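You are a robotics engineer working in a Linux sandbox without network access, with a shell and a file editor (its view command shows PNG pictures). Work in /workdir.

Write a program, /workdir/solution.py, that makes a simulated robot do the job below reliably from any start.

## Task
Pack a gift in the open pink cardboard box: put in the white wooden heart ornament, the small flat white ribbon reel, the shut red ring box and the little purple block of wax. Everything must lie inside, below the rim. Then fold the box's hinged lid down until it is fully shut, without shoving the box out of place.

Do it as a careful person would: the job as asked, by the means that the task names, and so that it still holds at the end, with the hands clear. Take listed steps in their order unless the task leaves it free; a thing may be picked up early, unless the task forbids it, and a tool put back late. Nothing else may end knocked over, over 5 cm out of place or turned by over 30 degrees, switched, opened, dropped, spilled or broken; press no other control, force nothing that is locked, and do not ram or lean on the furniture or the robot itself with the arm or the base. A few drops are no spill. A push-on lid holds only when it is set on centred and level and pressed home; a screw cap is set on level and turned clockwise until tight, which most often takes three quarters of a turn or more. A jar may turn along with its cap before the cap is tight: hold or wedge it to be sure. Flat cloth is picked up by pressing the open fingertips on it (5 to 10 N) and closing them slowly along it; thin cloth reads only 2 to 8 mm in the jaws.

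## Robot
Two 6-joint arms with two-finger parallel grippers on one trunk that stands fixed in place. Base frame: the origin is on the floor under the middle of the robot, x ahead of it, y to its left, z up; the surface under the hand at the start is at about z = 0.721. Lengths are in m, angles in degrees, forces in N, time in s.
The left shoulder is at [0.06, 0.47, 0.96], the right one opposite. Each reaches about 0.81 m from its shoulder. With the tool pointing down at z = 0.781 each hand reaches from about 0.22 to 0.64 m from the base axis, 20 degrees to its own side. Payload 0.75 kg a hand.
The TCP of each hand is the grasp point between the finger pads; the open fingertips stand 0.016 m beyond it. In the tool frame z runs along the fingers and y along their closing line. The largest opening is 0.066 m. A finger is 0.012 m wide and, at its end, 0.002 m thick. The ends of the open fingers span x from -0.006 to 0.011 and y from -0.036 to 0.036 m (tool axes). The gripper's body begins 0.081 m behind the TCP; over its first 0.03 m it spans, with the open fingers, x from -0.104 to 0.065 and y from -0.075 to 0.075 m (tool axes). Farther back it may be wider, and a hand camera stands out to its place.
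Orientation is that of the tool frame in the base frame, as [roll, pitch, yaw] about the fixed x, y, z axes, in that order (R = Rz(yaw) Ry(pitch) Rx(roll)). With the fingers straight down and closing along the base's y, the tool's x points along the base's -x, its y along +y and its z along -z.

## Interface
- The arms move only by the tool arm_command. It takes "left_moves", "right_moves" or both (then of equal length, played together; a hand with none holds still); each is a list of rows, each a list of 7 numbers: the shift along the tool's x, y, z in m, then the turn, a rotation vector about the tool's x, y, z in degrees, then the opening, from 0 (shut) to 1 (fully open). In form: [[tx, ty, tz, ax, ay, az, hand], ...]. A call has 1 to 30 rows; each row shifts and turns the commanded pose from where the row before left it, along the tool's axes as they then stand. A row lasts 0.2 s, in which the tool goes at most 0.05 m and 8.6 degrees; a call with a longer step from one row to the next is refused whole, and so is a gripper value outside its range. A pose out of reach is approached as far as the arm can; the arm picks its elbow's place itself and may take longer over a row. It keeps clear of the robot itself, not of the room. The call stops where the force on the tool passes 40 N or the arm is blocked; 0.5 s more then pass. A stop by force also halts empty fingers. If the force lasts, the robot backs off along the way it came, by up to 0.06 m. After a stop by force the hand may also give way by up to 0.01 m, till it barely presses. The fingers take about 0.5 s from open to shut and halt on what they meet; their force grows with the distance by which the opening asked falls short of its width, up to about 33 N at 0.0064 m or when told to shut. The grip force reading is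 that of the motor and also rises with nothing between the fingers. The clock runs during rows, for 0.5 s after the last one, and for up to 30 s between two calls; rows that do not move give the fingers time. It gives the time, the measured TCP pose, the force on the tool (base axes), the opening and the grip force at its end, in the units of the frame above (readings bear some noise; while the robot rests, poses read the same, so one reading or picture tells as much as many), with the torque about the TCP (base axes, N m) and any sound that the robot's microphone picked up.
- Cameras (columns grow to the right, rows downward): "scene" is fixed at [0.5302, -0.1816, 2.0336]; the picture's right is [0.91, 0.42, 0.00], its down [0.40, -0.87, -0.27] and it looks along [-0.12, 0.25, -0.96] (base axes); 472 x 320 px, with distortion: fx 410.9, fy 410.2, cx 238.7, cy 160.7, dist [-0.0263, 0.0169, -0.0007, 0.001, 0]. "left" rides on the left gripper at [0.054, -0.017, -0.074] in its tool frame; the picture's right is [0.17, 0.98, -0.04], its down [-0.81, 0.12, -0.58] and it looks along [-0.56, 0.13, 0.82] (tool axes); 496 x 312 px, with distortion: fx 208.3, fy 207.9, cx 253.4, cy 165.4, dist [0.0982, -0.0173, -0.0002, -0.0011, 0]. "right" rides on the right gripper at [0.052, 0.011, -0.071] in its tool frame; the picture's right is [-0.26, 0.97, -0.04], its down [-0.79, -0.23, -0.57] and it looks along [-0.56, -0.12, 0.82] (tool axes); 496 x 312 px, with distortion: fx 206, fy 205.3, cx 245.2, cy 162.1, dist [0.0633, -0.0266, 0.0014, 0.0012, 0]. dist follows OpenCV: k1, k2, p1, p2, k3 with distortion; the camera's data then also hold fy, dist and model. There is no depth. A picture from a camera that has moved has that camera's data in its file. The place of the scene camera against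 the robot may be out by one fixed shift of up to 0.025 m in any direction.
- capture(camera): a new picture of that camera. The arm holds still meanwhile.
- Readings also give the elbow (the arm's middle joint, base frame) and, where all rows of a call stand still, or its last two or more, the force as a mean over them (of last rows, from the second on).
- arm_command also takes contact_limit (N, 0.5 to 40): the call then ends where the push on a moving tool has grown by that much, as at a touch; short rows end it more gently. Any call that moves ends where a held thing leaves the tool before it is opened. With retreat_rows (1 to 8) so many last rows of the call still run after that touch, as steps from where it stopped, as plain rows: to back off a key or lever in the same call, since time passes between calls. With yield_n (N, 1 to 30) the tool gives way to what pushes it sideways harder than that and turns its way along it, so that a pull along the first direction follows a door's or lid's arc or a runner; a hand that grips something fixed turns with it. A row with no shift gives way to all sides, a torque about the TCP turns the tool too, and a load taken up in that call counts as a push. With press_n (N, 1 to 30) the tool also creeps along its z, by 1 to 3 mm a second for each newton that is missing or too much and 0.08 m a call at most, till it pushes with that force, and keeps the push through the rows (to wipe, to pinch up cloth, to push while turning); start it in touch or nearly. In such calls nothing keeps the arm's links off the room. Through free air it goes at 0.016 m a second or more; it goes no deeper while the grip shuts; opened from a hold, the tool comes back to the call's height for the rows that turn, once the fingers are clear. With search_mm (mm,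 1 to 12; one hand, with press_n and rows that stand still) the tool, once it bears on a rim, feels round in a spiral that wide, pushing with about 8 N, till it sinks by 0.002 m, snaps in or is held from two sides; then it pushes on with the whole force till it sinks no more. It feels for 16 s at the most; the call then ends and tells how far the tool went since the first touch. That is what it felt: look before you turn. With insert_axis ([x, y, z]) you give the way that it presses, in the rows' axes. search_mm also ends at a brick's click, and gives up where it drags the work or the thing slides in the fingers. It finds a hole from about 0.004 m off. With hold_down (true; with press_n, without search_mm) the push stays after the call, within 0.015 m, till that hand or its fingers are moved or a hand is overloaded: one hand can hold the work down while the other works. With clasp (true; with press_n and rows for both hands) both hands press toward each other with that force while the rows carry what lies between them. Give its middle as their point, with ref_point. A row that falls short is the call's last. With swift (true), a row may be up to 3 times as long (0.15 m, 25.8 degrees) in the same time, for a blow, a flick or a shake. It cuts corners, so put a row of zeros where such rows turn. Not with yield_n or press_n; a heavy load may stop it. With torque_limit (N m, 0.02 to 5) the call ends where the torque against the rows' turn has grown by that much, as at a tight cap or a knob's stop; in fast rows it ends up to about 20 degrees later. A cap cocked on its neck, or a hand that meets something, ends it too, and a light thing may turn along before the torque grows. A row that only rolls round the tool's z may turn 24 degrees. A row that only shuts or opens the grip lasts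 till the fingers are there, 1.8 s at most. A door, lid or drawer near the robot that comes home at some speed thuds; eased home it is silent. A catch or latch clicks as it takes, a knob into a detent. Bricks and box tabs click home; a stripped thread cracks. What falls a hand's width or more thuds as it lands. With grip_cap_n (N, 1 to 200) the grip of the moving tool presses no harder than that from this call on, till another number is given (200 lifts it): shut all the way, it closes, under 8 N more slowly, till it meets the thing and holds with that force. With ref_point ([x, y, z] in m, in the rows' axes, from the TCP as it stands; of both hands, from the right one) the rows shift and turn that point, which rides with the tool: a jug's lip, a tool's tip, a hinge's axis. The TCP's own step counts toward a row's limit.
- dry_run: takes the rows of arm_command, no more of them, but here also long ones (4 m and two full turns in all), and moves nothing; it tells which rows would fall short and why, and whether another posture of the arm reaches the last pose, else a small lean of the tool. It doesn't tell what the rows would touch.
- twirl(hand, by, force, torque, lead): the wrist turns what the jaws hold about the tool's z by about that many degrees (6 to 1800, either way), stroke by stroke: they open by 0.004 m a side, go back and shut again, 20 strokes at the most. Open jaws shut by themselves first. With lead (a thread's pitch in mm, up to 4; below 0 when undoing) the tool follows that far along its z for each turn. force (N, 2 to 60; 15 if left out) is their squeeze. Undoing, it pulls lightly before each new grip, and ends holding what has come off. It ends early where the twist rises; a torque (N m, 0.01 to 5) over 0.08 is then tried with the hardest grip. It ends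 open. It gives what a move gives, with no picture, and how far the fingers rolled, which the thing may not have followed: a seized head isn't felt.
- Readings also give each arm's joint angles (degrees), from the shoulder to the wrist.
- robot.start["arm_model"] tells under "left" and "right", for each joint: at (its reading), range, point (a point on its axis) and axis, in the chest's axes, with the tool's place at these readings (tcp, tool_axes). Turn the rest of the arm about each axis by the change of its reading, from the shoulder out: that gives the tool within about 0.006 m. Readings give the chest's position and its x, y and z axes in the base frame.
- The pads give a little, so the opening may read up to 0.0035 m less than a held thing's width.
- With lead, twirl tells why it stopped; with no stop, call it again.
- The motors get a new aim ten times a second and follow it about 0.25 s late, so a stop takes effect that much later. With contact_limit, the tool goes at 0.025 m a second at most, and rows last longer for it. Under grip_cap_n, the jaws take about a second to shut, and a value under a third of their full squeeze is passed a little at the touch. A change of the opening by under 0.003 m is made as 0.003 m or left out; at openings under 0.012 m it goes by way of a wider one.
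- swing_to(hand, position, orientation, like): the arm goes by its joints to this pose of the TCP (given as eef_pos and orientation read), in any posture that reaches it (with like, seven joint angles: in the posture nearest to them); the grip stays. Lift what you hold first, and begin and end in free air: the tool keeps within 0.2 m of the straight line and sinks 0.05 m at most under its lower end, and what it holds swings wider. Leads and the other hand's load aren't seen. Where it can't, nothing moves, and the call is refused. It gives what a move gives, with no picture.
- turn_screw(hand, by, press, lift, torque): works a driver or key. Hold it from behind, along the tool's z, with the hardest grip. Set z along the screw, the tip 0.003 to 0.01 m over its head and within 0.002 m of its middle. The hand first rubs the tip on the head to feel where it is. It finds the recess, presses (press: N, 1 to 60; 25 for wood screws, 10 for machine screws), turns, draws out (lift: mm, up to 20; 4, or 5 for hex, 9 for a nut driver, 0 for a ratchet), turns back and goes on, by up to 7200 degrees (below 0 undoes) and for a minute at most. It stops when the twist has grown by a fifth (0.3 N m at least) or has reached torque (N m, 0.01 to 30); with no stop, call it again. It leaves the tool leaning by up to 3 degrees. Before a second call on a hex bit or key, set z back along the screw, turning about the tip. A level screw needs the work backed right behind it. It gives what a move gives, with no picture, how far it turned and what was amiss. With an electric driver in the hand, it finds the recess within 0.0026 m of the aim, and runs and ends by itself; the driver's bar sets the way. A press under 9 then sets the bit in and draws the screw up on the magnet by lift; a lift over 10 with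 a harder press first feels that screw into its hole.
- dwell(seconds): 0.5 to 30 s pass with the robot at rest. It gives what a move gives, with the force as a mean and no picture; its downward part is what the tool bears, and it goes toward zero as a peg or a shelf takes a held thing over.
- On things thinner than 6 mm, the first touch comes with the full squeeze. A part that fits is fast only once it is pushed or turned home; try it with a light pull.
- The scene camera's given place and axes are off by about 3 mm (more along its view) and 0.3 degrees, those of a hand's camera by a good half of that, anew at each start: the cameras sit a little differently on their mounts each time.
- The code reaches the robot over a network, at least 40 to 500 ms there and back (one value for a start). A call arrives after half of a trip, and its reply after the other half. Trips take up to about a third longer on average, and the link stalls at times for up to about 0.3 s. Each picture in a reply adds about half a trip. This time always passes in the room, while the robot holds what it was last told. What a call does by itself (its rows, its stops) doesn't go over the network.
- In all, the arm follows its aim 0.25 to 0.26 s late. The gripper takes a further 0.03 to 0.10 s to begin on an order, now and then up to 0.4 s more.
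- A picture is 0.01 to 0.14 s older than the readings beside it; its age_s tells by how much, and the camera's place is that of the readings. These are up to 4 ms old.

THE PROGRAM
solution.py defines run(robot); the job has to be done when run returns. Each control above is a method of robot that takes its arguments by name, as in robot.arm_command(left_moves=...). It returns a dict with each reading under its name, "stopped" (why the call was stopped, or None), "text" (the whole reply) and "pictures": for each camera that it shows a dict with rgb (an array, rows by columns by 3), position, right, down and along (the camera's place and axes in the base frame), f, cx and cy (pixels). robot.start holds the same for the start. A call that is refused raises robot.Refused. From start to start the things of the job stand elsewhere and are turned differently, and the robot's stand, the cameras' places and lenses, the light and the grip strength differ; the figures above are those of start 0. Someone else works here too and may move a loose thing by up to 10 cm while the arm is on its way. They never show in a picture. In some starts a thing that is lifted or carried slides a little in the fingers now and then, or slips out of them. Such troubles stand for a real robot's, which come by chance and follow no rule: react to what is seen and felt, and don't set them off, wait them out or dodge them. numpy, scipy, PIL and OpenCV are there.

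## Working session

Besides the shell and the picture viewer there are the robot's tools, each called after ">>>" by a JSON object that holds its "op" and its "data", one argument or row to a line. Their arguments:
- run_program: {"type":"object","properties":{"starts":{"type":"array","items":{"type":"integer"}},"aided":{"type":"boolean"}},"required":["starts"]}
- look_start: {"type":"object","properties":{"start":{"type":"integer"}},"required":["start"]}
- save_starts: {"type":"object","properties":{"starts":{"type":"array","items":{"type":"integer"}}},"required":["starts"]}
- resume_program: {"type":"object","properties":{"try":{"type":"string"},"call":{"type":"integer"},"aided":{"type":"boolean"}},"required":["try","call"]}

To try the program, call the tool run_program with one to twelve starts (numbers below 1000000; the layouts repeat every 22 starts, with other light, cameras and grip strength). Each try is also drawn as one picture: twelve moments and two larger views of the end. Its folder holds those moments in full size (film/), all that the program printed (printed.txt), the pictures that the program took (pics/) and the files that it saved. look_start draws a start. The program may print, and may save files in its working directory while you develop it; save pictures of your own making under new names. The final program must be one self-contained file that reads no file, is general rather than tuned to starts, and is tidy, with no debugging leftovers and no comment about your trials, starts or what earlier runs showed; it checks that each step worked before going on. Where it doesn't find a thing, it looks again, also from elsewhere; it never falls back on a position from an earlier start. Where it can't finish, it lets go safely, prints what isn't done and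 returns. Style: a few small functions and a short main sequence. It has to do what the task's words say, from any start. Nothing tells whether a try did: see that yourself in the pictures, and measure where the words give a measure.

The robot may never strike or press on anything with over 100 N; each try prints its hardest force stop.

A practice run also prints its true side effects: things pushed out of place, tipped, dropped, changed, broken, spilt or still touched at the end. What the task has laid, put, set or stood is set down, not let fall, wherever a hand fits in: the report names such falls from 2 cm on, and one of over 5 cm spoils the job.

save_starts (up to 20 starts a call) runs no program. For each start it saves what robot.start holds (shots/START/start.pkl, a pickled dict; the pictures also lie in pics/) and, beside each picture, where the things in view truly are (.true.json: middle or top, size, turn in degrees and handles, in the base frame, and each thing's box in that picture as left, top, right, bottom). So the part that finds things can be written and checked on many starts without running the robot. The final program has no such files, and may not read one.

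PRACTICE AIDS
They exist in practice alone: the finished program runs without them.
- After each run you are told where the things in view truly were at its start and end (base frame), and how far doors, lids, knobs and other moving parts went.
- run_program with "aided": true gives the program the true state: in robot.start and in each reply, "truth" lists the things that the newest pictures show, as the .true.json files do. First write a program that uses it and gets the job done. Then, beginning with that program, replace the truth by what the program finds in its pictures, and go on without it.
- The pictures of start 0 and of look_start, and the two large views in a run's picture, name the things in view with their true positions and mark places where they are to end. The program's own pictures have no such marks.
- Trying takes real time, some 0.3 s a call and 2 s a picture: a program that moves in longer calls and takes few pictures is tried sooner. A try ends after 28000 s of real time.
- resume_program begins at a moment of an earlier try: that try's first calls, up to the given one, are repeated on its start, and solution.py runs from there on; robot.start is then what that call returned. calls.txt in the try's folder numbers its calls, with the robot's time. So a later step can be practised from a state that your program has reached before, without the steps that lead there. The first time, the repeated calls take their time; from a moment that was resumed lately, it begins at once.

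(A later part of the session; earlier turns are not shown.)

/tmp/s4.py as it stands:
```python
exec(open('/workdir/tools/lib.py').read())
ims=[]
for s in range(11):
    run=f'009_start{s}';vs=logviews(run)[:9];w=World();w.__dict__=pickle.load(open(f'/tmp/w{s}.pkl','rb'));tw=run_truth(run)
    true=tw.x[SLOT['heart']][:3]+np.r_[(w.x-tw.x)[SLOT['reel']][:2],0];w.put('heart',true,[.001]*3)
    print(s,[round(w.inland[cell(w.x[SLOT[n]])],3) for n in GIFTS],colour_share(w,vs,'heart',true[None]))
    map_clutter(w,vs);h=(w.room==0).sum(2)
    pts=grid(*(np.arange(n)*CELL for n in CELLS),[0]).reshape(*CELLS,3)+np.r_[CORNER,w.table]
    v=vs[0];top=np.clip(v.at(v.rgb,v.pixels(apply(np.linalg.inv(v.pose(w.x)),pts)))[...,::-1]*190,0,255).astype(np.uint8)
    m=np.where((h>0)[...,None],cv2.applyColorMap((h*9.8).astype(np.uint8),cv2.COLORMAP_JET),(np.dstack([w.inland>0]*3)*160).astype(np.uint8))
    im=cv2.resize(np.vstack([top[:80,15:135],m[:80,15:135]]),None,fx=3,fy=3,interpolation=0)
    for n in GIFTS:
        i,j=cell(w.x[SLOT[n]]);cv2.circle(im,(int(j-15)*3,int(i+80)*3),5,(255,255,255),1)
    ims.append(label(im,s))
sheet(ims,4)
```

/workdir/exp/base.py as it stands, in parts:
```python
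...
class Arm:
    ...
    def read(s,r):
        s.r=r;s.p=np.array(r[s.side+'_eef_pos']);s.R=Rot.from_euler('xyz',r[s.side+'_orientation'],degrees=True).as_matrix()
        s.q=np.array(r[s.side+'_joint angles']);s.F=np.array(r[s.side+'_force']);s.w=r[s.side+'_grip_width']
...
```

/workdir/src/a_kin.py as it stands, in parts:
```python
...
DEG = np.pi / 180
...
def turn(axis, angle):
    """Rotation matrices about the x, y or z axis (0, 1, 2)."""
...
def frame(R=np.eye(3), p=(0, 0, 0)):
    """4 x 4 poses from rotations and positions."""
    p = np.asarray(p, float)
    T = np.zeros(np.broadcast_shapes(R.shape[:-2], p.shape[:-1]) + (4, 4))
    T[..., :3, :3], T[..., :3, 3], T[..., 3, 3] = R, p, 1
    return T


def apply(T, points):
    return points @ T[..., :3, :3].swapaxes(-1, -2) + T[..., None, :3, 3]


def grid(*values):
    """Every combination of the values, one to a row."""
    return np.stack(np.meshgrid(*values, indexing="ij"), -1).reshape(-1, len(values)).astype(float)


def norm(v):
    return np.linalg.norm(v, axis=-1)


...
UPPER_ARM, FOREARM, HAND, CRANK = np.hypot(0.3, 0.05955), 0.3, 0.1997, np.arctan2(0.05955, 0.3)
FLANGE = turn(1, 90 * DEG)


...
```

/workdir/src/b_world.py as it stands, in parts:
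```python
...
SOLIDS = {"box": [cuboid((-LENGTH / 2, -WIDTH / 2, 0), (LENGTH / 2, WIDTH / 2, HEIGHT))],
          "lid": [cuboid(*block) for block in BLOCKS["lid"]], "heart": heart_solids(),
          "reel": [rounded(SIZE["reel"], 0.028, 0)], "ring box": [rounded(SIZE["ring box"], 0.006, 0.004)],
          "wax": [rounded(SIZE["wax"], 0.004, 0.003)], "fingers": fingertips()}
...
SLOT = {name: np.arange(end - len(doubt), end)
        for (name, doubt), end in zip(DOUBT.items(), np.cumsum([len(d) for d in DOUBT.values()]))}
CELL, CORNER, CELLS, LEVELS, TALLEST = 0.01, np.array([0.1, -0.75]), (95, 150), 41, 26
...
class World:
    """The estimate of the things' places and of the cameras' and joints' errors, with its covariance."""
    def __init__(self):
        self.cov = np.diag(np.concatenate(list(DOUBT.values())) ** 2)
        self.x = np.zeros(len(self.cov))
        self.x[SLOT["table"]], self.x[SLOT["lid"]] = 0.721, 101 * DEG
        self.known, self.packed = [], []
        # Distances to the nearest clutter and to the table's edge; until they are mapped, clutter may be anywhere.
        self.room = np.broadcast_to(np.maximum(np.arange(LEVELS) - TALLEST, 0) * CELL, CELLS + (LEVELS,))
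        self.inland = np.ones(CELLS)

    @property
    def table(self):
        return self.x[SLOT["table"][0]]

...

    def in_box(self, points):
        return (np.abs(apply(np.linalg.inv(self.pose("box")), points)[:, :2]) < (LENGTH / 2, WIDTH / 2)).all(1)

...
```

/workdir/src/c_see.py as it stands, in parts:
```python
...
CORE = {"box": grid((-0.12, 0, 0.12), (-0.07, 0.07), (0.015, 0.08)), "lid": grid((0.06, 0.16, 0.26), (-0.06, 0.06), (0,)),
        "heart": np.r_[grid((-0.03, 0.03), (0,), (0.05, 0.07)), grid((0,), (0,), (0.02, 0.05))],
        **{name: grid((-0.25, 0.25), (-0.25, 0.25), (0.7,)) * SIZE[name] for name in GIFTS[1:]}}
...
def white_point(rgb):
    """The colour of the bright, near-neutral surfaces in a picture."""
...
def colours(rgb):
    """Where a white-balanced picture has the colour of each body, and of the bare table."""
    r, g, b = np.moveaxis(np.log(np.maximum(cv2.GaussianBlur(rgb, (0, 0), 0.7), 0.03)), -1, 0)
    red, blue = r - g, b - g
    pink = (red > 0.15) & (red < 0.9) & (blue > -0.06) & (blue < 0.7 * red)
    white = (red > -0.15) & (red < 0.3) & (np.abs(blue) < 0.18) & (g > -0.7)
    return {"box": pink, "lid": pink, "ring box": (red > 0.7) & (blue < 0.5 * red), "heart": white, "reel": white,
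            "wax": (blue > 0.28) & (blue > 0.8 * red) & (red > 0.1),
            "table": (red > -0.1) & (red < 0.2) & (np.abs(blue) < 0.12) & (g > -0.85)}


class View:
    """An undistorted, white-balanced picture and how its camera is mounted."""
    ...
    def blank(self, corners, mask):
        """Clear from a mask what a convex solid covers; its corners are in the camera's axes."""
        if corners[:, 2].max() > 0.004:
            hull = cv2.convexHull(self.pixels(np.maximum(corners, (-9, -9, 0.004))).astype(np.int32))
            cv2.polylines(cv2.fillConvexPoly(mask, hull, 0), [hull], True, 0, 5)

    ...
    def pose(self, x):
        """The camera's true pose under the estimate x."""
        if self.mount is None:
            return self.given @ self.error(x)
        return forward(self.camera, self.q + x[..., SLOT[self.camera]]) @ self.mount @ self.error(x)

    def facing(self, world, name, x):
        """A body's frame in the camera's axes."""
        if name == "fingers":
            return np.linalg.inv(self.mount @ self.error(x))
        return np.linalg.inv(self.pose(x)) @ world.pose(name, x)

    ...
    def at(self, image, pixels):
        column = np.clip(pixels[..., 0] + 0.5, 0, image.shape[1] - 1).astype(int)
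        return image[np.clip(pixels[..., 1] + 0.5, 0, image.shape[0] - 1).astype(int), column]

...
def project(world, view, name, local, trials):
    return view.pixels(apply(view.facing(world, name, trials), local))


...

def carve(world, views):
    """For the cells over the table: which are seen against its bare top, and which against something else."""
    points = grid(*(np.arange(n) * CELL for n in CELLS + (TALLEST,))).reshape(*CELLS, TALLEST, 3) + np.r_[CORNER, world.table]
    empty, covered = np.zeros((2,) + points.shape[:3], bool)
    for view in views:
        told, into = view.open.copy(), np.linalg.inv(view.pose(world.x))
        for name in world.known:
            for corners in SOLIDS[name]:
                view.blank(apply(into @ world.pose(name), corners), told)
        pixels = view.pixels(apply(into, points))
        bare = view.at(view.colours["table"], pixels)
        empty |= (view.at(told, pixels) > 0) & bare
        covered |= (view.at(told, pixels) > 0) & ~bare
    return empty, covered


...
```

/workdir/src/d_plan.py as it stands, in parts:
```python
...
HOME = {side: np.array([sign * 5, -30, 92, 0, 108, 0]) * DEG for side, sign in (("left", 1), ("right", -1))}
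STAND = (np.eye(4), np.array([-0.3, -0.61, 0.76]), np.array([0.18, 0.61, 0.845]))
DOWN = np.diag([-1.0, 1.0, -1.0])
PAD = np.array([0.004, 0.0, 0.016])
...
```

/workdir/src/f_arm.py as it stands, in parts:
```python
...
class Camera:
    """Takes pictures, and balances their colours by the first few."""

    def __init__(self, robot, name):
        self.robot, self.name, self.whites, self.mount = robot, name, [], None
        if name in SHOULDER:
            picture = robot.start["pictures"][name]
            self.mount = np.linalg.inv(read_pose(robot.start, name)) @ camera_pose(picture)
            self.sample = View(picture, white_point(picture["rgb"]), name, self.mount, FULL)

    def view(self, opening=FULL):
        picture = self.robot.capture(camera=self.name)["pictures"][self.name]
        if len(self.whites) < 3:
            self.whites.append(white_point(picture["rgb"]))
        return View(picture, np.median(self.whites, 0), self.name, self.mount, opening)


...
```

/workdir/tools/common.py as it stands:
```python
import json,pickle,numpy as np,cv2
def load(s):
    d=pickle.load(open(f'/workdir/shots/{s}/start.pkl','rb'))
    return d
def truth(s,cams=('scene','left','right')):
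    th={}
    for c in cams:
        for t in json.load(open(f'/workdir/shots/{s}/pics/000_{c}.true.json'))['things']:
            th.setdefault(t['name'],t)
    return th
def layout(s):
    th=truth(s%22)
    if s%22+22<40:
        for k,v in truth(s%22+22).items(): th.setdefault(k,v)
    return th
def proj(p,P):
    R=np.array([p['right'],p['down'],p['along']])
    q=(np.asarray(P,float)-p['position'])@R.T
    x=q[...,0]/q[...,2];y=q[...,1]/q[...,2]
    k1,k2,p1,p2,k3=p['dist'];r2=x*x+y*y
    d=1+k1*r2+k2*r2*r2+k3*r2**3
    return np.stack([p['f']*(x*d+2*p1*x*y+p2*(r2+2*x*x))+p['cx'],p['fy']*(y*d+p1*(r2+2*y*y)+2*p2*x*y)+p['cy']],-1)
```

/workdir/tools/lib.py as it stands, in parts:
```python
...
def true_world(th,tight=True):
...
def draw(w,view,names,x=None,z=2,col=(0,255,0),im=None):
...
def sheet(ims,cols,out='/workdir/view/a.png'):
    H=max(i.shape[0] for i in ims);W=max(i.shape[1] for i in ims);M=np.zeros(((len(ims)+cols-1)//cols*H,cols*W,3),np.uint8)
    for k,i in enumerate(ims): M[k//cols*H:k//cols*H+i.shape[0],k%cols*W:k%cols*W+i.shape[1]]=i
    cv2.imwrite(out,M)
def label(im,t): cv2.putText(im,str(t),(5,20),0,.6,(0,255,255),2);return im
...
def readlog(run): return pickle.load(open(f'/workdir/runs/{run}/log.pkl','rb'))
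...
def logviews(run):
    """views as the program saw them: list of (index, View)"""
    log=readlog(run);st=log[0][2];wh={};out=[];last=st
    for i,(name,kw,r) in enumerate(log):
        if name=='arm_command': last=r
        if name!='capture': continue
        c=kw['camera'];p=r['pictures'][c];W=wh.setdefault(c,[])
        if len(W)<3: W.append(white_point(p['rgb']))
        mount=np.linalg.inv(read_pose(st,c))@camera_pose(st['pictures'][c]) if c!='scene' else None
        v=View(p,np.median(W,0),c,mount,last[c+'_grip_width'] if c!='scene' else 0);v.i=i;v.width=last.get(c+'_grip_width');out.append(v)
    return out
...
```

View /workdir/view/a.png

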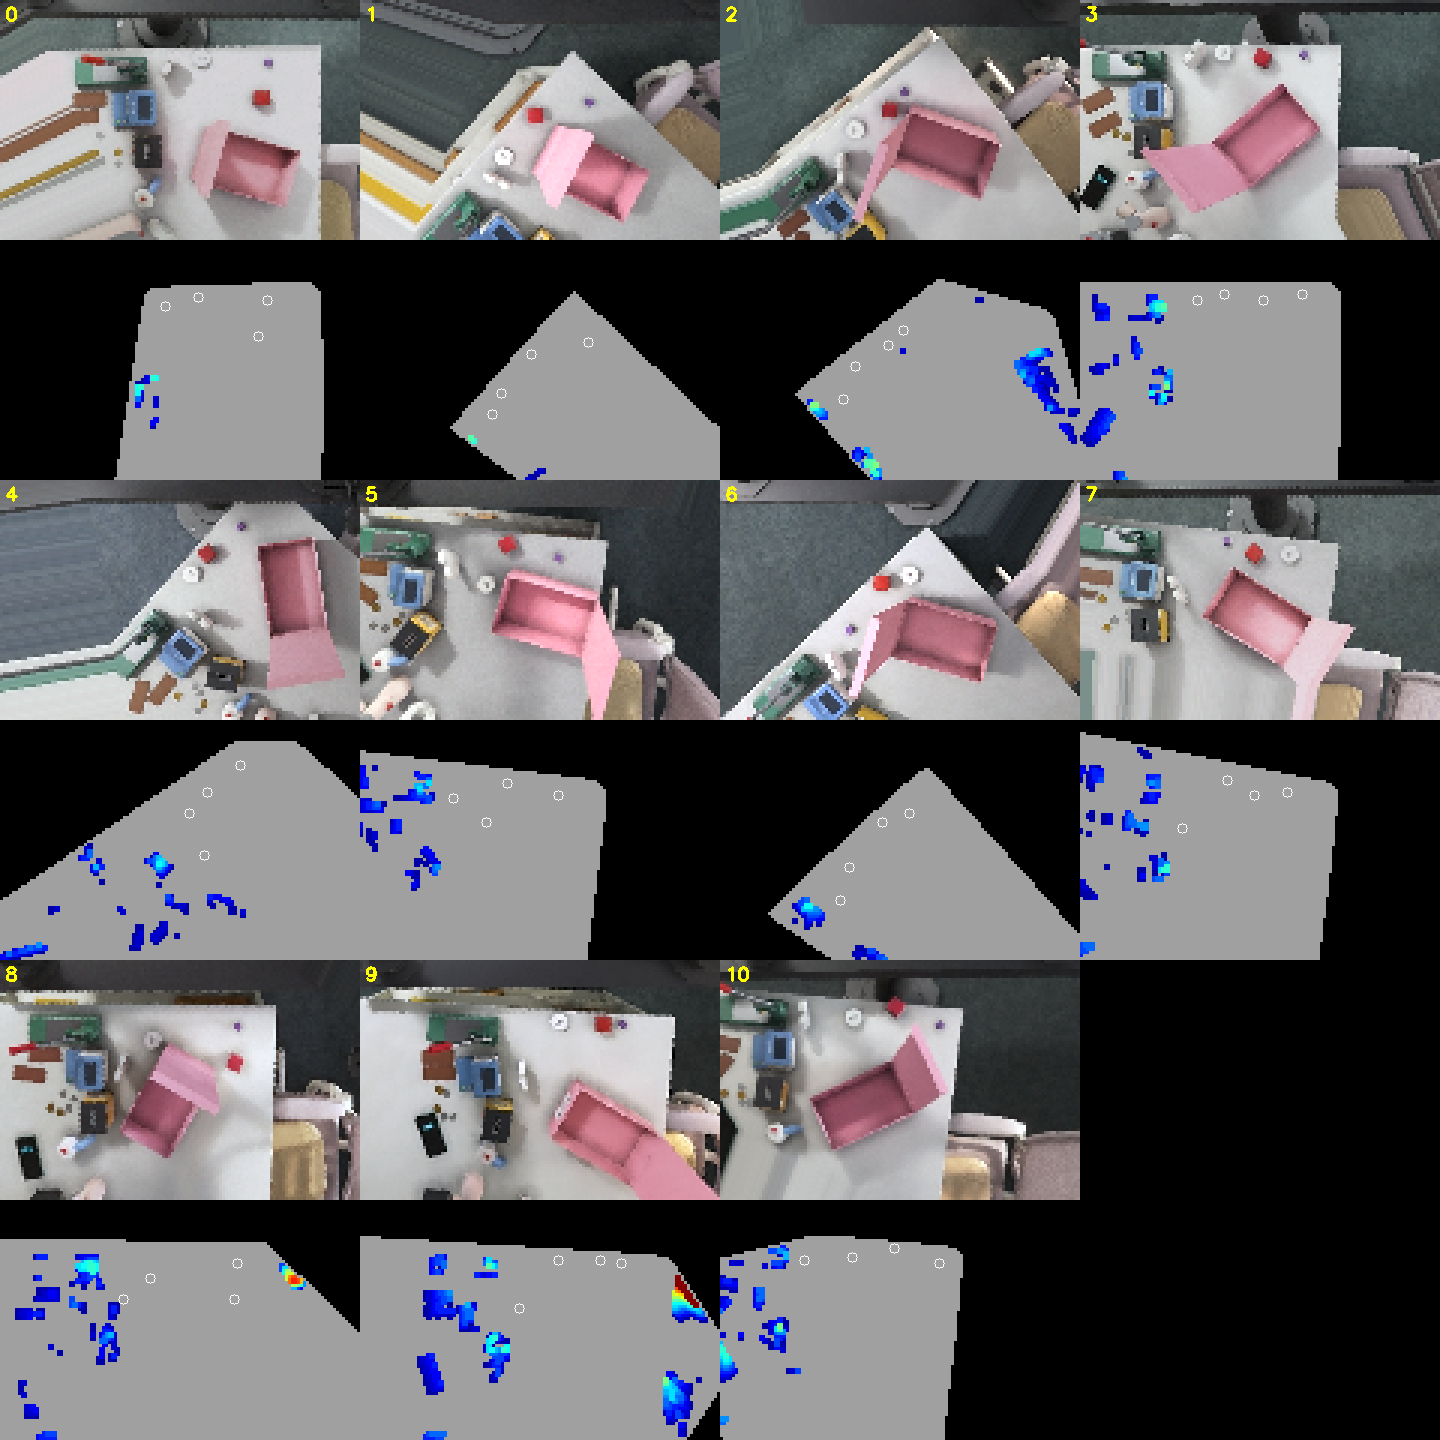

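```bash
cd /workdir && python3 - <<'E'
p='src/c_see.py';s=open(p).read()
i=s.index('def carve(')
s=s[:i]+'''def votes(world, views, levels):
    """For the cells over the table: in how many views each lies before its bare top, and in how many before something on it."""
    points = grid(*(np.arange(n) * CELL for n in CELLS + (levels,))).reshape(*CELLS, levels, 3) + np.r_[CORNER, world.table]
    bare, covered = np.zeros((2,) + points.shape[:3])
    for view in views:
        told, camera = view.open.copy(), view.pose(world.x)
        for name in world.known:
            for corners in SOLIDS[name]:
                view.blank(apply(view.facing(world, name, world.x), corners), told)
        rays = points - camera[:3, 3]
        behind = camera[:3, 3] + rays * (world.table - camera[2, 3]) / np.minimum(rays[..., 2:], -0.01)
        pixels = view.pixels(apply(np.linalg.inv(camera), points))
        counts, plain = view.at(told, pixels) * (world.inland(behind) > 0), view.at(view.colours["table"], pixels)
        bare, covered = bare + counts * plain, covered + counts * ~plain * (norm(behind - points) < 0.4)
    return bare, covered


def map_table(world, views):
    """Find the table's near corner: that of the quarter plane which holds the most bare top and the least else."""
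    world.corner = World().corner
    bare, covered = votes(world, views, 1)
    worth, cells = ((bare - 0.7 * covered) / (bare + covered + 1)).ravel(), grid(*map(np.arange, CELLS)) + CORNER / CELL
    best = -np.inf
    for R in turn(2, np.arange(180, 360, 1.5) * DEG):
        total = np.histogram2d(*(cells @ -R[:2, :2]).T, 300, [(-150, 150)] * 2, weights=worth)[0].cumsum(0).cumsum(1)
        if total.max() > best:
            corner = (149 - np.array(np.unravel_index(np.argmax(total), total.shape))) * CELL
            best, world.corner = total.max(), frame(R, R[:, :2] @ corner)


def map_clutter(world, views):
    """Take whatever hides the table's top in nearly all views for clutter, and the space under it, too."""
    bare, covered = votes(world, views, TALLEST)
    solid = (covered >= 2 + 4 * bare) & (world.inland(grid(*map(np.arange, CELLS)) * CELL + CORNER) > 0).reshape(*CELLS, 1)
    solid = ndimage.binary_opening(solid, np.ones((2, 2, 2)))
    solid = ndimage.binary_propagation(solid & (np.arange(TALLEST) < 6), mask=solid)
    solid = np.pad(np.cumsum(solid[..., ::-1], 2)[..., ::-1] > 0, ((0, 0), (0, 0), (0, LEVELS - TALLEST)))
    solid[-1, 0, 0] = True
    world.room = ndimage.distance_transform_edt(~solid) * CELL


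'''
open(p,'w').write(s)
p='src/b_world.py';s=open(p).read()
s=s.replace('''        # Distances to the nearest clutter and to the table's edge; until they are mapped, clutter may be anywhere.
''','''        # The distance to the nearest clutter, and the table's corner. Until they are mapped, both may be anywhere.
''').replace('''        self.inland = np.ones(CELLS)
''','''        self.corner = frame(p=(-9, -9, 0))
''').replace('''    def in_box(''','''    def inland(self, points):
        """How far inside the table's edges these places lie."""
        return ((points[..., :2] - self.corner[:2, 3]) @ self.corner[:2, :2]).min(-1)

    def in_box(''')
open(p,'w').write(s)
for p in('src/d_plan.py','src/e_path.py','dev/survey.py','/tmp/s3.py','/tmp/s4.py'):
    import re
    s=open(p).read();s=re.sub(r'\.inland\[cell\((\w+)\)\]',r'.inland(\1)',s);open(p,'w').write(s)
E
sed -i 's/^    print(s,\[round.*/    map_table(w,vs[:1]);a=[w.inland(w.x[SLOT[n]]) for n in GIFTS];map_table(w,vs);pickle.dump({k:v for k,v in w.__dict__.items() if k!="inland"},open(f"\/tmp\/w{s}.pkl","wb"));print(s,np.array(a),np.array([w.inland(w.x[SLOT[n]]) for n in GIFTS]))/; s/w.inland>0/w.inland(pts)>0/; s/;tw=run_truth(run)/;tw=run_truth(run);w.__dict__.pop("inland",0)/' /tmp/s4.py; time OMP_NUM_THREADS=1 python3 /tmp/s4.py
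```

```text
0 [ 0.2   0.12  0.11 -0.  ] [0.08 0.05 0.18 0.06]
1 [0.35 0.29 0.16 0.12] [0.34 0.27 0.14 0.12]
2 [0.18 0.11 0.12 0.11] [0.13 0.08 0.1  0.09]
3 [0.06 0.04 0.06 0.04] [0.07 0.05 0.07 0.05]
4 [0.38 0.25 0.18 0.06] [0.38 0.24 0.18 0.09]
5 [0.32 0.32 0.17 0.08] [0.33 0.3  0.16 0.07]
6 [0.51 0.15 0.24 0.42] [0.35 0.07 0.09 0.25]
7 [0.36 0.04 0.12 0.15] [0.24 0.06 0.08 0.06]
8 [0.23 0.15 0.16 0.08] [0.24 0.15 0.18 0.06]
9 [0.23 0.05 0.04 0.03] [0.21 0.04 0.04 0.04]
10 [ 0.07 -0.01 -0.1  -0.12] [ 0.24  0.14  0.03 -0.02]
real	0m9.831s
user	0m9.557s
sys	0m0.471s
```

View /workdir/view/a.png

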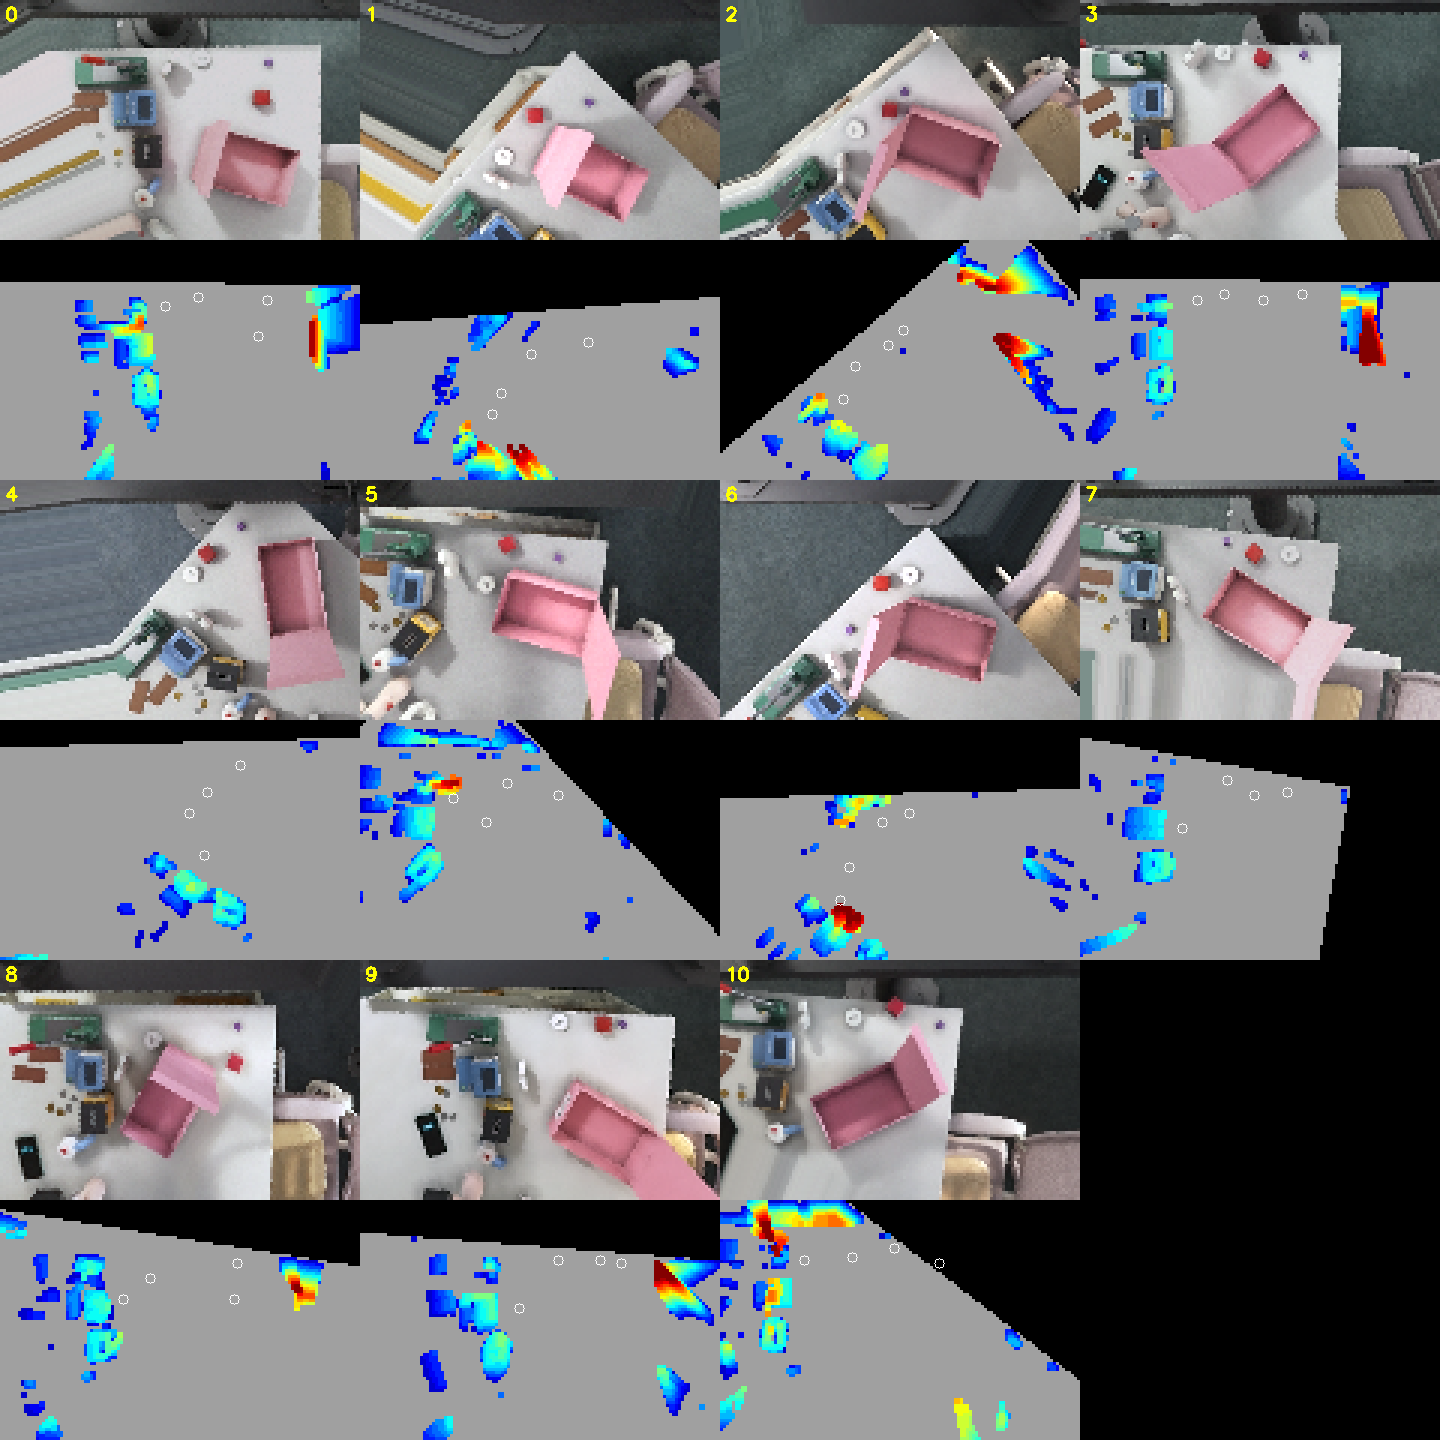

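```bash
cd /workdir && cat > /tmp/s5.py <<'E'
exec(open('/workdir/tools/lib.py').read())
ims=[]
for s in sys.argv[1:]:
    run=f'009_start{s}';log=readlog(run)
    for v in logviews(run)[:9]:
        im=draw(None,v,[],x=0,z=1);im[(v.colours['table']&(v.open>0))]//=np.uint8([2,1,2]);ims.append(cv2.resize(label(im,f"{v.camera[0]} {white_point(log[v.i][2]['pictures'][v.camera]['rgb']).round()}"),None,fx=.6,fy=.6,interpolation=cv2.INTER_AREA))
sheet(ims,5)
E
python3 /tmp/s5.py 0 4
```

```text
(no output)
```

View /workdir/view/a.png

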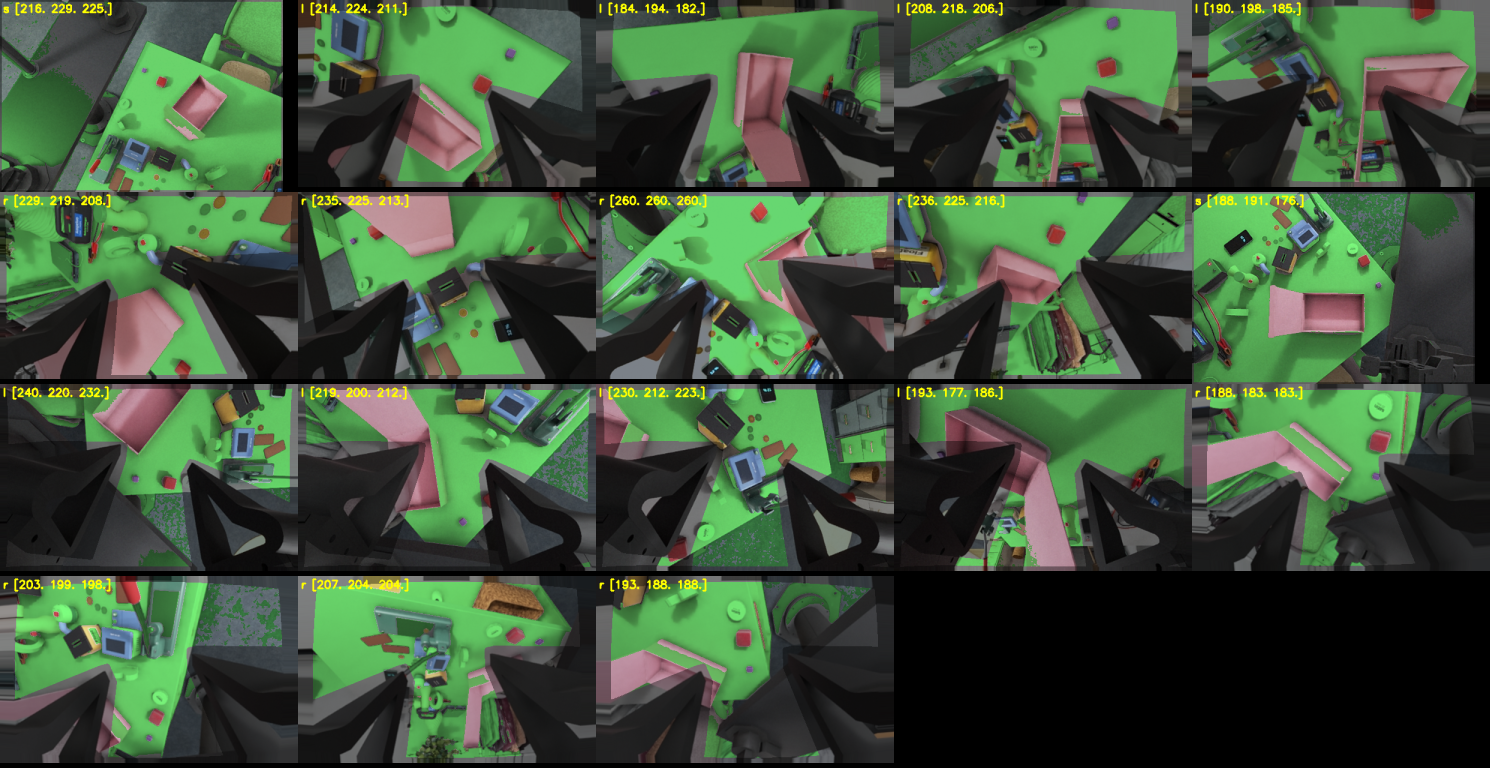

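```bash
cd /workdir && cat > /tmp/s6.py <<'E'
exec(open('/workdir/tools/lib.py').read())
for s in range(11):
    log=readlog(f'009_start{s}')
    P=[r['pictures'][kw['camera']]['rgb'] for n,kw,r in log if n=='capture']
    print(s,[int(white_point(p)[1]) for p in P],[int(p.mean()) for p in P])
for run in ('007_start3','004_start0'):
    log=readlog(run);P=[r['pictures'][c]['rgb'] for t,c,r in log if c in('left','right')]
    print([int(np.percentile(p.min(2),99)) for p in P]);print([int(p.mean()) for p in P])
E
python3 /tmp/s6.py
```

```text
0 [228, 223, 193, 218, 197, 219, 224, 259, 225] [146, 128, 109, 121, 113, 132, 127, 157, 133]
1 [164, 155, 155, 155, 154, 176, 184, 158, 180] [106, 76, 73, 87, 88, 108, 117, 86, 109]
2 [172, 198, 195, 200, 191, 195, 196, 165, 172] [103, 104, 96, 96, 107, 101, 95, 81, 89]
3 [184, 208, 215, 181, 199, 194, 174, 201, 199] [114, 114, 120, 100, 114, 118, 113, 123, 125]
4 [190, 219, 199, 212, 177, 182, 198, 204, 187] [114, 110, 123, 125, 112, 102, 119, 128, 103]
5 [161, 147, 133, 140, 157, 148, 163, 144, 151] [103, 85, 76, 90, 88, 91, 101, 86, 89]
6 [138, 174, 202, 182, 206, 164, 167, 175, 164] [94, 95, 107, 110, 120, 89, 104, 98, 89]
7 [203, 209, 200, 180, 182, 208, 216, 207, 210] [133, 136, 130, 107, 115, 124, 131, 125, 118]
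8 [170, 163, 177, 178, 183, 190, 192, 178, 181] [103, 99, 102, 106, 101, 114, 100, 98, 105]
9 [173, 200, 187, 235, 233, 179, 155, 170, 157] [99, 104, 108, 133, 124, 84, 77, 86, 87]
10 [171, 161, 152, 165, 161, 156, 178, 169, 180] [90, 93, 97, 101, 84, 90, 83, 97, 97]
[227, 249, 249, 219, 214, 221, 239, 203, 240, 252, 254, 229, 236, 235, 196, 188, 182, 244, 202, 246, 217, 229, 199, 188, 184, 199, 178, 204]
[116, 123, 126, 121, 113, 116, 125, 100, 119, 121, 134, 117, 109, 125, 117, 112, 116, 133, 105, 137, 130, 126, 119, 117, 99, 103, 113, 122]
[212, 200, 214, 218, 230, 210, 200, 229, 198, 212, 214, 212, 206, 209, 214, 201, 224]
[113, 103, 111, 120, 122, 146, 143, 153, 131, 126, 127, 117, 120, 96, 95, 113, 117]
```

```bash
cd /workdir && python3 - <<'E'
p='src/c_see.py';s=open(p).read()
s=s.replace('''"""Where a white-balanced picture has the colour of each body, and of the bare table."""''','''"""Where a white-balanced picture has the colour of each body, and of the bare table in any light and in full light."""''')
s=s.replace('''            "table": (red > -0.1) & (red < 0.2) & (np.abs(blue) < 0.12) & (g > -0.85)}''','''            "table": (red > -0.1) & (red < 0.2) & (blue > -0.08) & (blue < 0.12) & (g > -0.85),
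            "lit table": (np.abs(red - 0.015) < 0.06) & (np.abs(blue) < 0.045) & (g > -0.33)}''')
s=s.replace("def votes(world, views, levels):","def votes(world, views, levels, colour):").replace('view.at(view.colours["table"], pixels)','view.at(view.colours[colour], pixels)')
s=s.replace("votes(world, views, 1)",'votes(world, views, 1, "lit table")').replace("votes(world, views, TALLEST)",'votes(world, views, TALLEST, "table")')
s=s.replace("(bare - 0.7 * covered)","(bare - 0.5 * covered)")
open(p,'w').write(s)
p='src/f_arm.py';s=open(p).read()
s=s.replace('''        if len(self.whites) < 3:
            self.whites.append(white_point(picture["rgb"]))
        return View(picture, np.median(self.whites, 0), self.name, self.mount, opening)''','''        self.whites.append(white_point(picture["rgb"]) if len(self.whites) < 4 else np.median(self.whites[:4], 0))
        return View(picture, self.whites[-1], self.name, self.mount, opening)''').replace("and balances their colours by the first few.","and balances their colours by the first few, which show much of the table.")
open(p,'w').write(s)
p='tools/lib.py';s=open(p).read()
s=s.replace("if len(W)<3: W.append(white_point(p['rgb']))","W.append(white_point(p['rgb']) if len(W)<4 else np.median(W[:4],0))").replace("v=View(p,np.median(W,0),c","v=View(p,W[-1],c")
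open(p,'w').write(s)
E
time OMP_NUM_THREADS=1 python3 /tmp/s4.py
```

```text
0 [0.07 0.04 0.18 0.06] [0.07 0.04 0.18 0.06]
1 [0.18 0.15 0.13 0.09] [0.09 0.07 0.05 0.09]
2 [0.14 0.08 0.1  0.08] [0.12 0.06 0.08 0.07]
3 [0.05 0.03 0.05 0.03] [0.06 0.04 0.06 0.04]
4 [0.18 0.05 0.05 0.06] [0.19 0.06 0.06 0.08]
5 [0.14 0.2  0.06 0.08] [0.11 0.18 0.04 0.07]
6 [0.14 0.07 0.03 0.08] [0.14 0.07 0.03 0.08]
7 [0.22 0.06 0.08 0.04] [0.22 0.06 0.08 0.05]
8 [0.19 0.11 0.13 0.06] [0.19 0.11 0.14 0.06]
9 [0.2  0.04 0.03 0.03] [0.2  0.04 0.03 0.03]
10 [0.09 0.07 0.02 0.06] [0.08 0.06 0.01 0.05]
real	0m9.487s
user	0m9.278s
sys	0m0.388s
```

View /workdir/view/a.png

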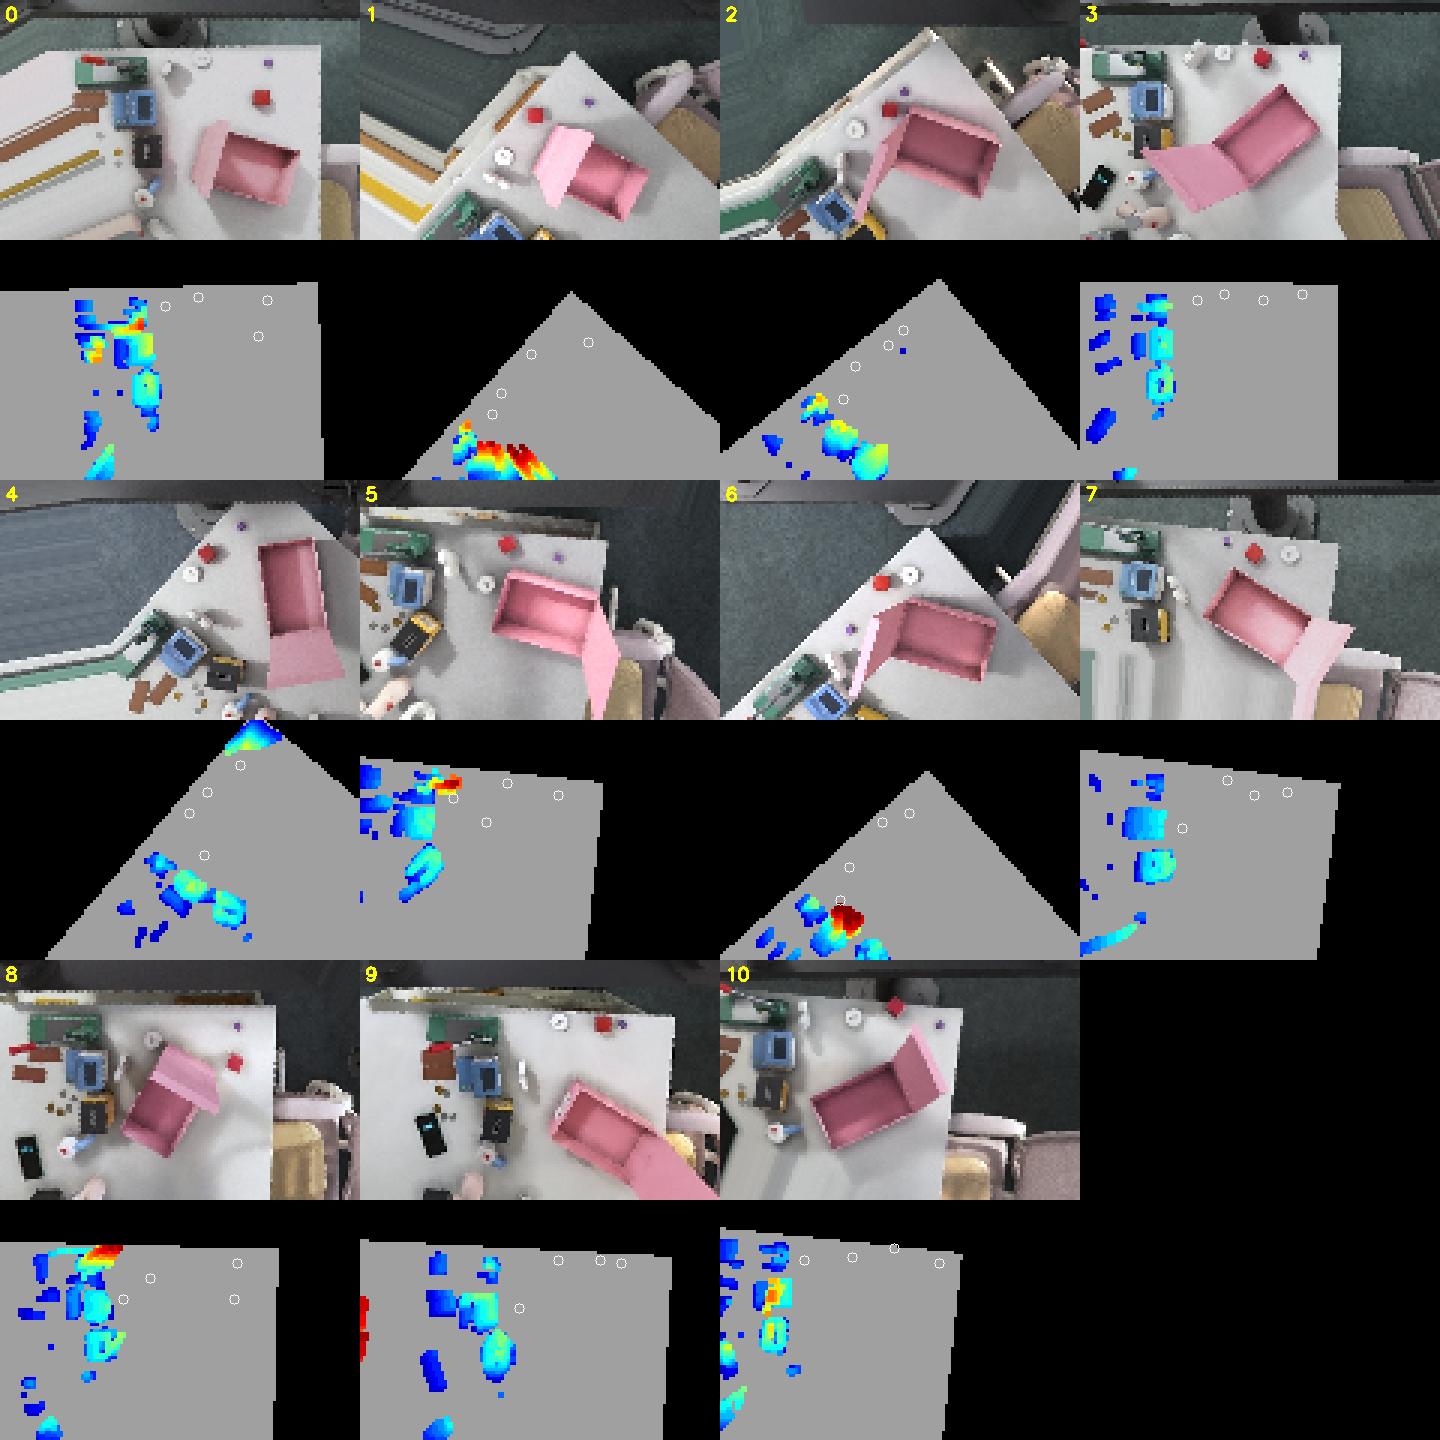

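```bash
cd /workdir && python3 - <<'E'
p='src/c_see.py';s=open(p).read()
i=s.index('def map_clutter(')
s=s[:i]+'''def map_clutter(world, views):
    """Take whatever hides the table's top in nearly all views for clutter, and for taller than it looks."""
    bare, covered = votes(world, views, TALLEST, "table")
    solid = ndimage.binary_opening(covered >= 2 + 2.5 * bare, np.ones((2, 2, 2)))
    stands = solid[..., :2].any(2) & solid[..., 2:6].any(2)
    stands &= world.inland(grid(*map(np.arange, CELLS)) * CELL + CORNER).reshape(CELLS) > CELL
    height = ndimage.binary_opening(stands, np.ones((3, 3))) * np.maximum(solid.sum(2) + 3, TALLEST // 2)
    height = ndimage.grey_closing(height, 11)
    height[-1, 0] = 1
    world.room = ndimage.distance_transform_edt(np.arange(LEVELS) >= height[..., None]) * CELL


'''
s=s.replace('''        counts, plain = view.at(told, pixels) * (world.inland(behind) > 0), view.at(view.colours[colour], pixels)
''','''        counts = view.at(told, pixels) * (world.inland(behind) > 0) * (behind[..., 0] > STAND[2][0] + 0.04)
        plain = view.at(view.colours[colour], pixels)
''')
open(p,'w').write(s)
p='src/d_plan.py';s=open(p).read()
line='STAND = (np.eye(4), np.array([-0.3, -0.61, 0.76]), np.array([0.18, 0.61, 0.845]))\n'
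s=s.replace(line,'');open(p,'w').write(s)
p='src/a_kin.py';s=open(p).read()
s=s.replace('FLANGE = turn(1, 90 * DEG)\n','FLANGE = turn(1, 90 * DEG)\n'+line);open(p,'w').write(s)
E
export OMP_NUM_THREADS=1; python3 /tmp/s4.py >/dev/null; python3 - <<'E'
exec(open('/workdir/tools/lib.py').read())
a=cv2.imread('/workdir/view/a.png');cv2.imwrite('/workdir/view/a.png',cv2.resize(a,None,fx=.7,fy=.7,interpolation=cv2.INTER_AREA))
sp=np.load('/tmp/sp8.npy');tw=true_world(layout(8));print(len(sp),np.sort(norm(sp[:,:2]-tw.x[SLOT['heart']][:2]))[:5])
E
```

```text
3000 [0.19 0.2  0.2  0.2  0.2 ]
```

View /workdir/view/a.png

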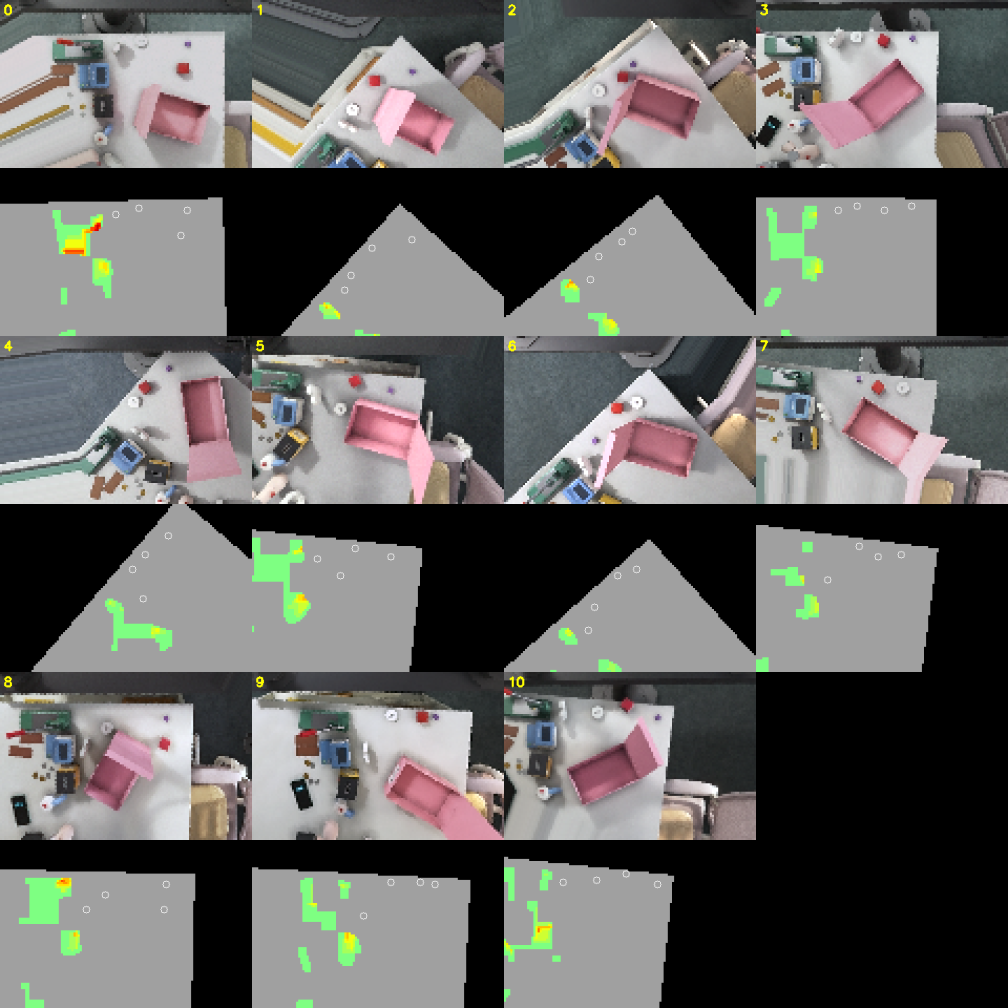

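```bash
cd /workdir && sed -i 's/    stands = solid\[..., :2\].any(2) & solid\[..., 2:6\].any(2)/    stands = solid[..., 2:7].sum(2) > 1/' src/c_see.py
cat > /tmp/s2.py <<'E'
exec(open('/workdir/tools/lib.py').read())
ims=[]
for s in sys.argv[1:]:
    run=f'009_start{s}';vs=logviews(run)[:9];w=World();w.__dict__=pickle.load(open(f'/tmp/w{s}.pkl','rb'))
    for v in vs:
        im=draw(w,v,[],z=2);px=project(w,v,'heart',CORE['heart'],w.x);c=project(w,v,'heart',np.array([[0,0,.04]]),w.x)[0]*2
        r,g,b=np.log(np.median(v.at(v.rgb,px),0))
        im=cv2.getRectSubPix(im,(160,140),tuple(map(float,c)));cv2.putText(im,f'{r-g:.2f} {b-g:.2f} {g:.2f}',(2,12),0,.45,(0,255,255),1);ims.append(im)
sheet(ims,9)
E
python3 /tmp/s2.py 8 2 6 9 10
```

```text
(no output)
```

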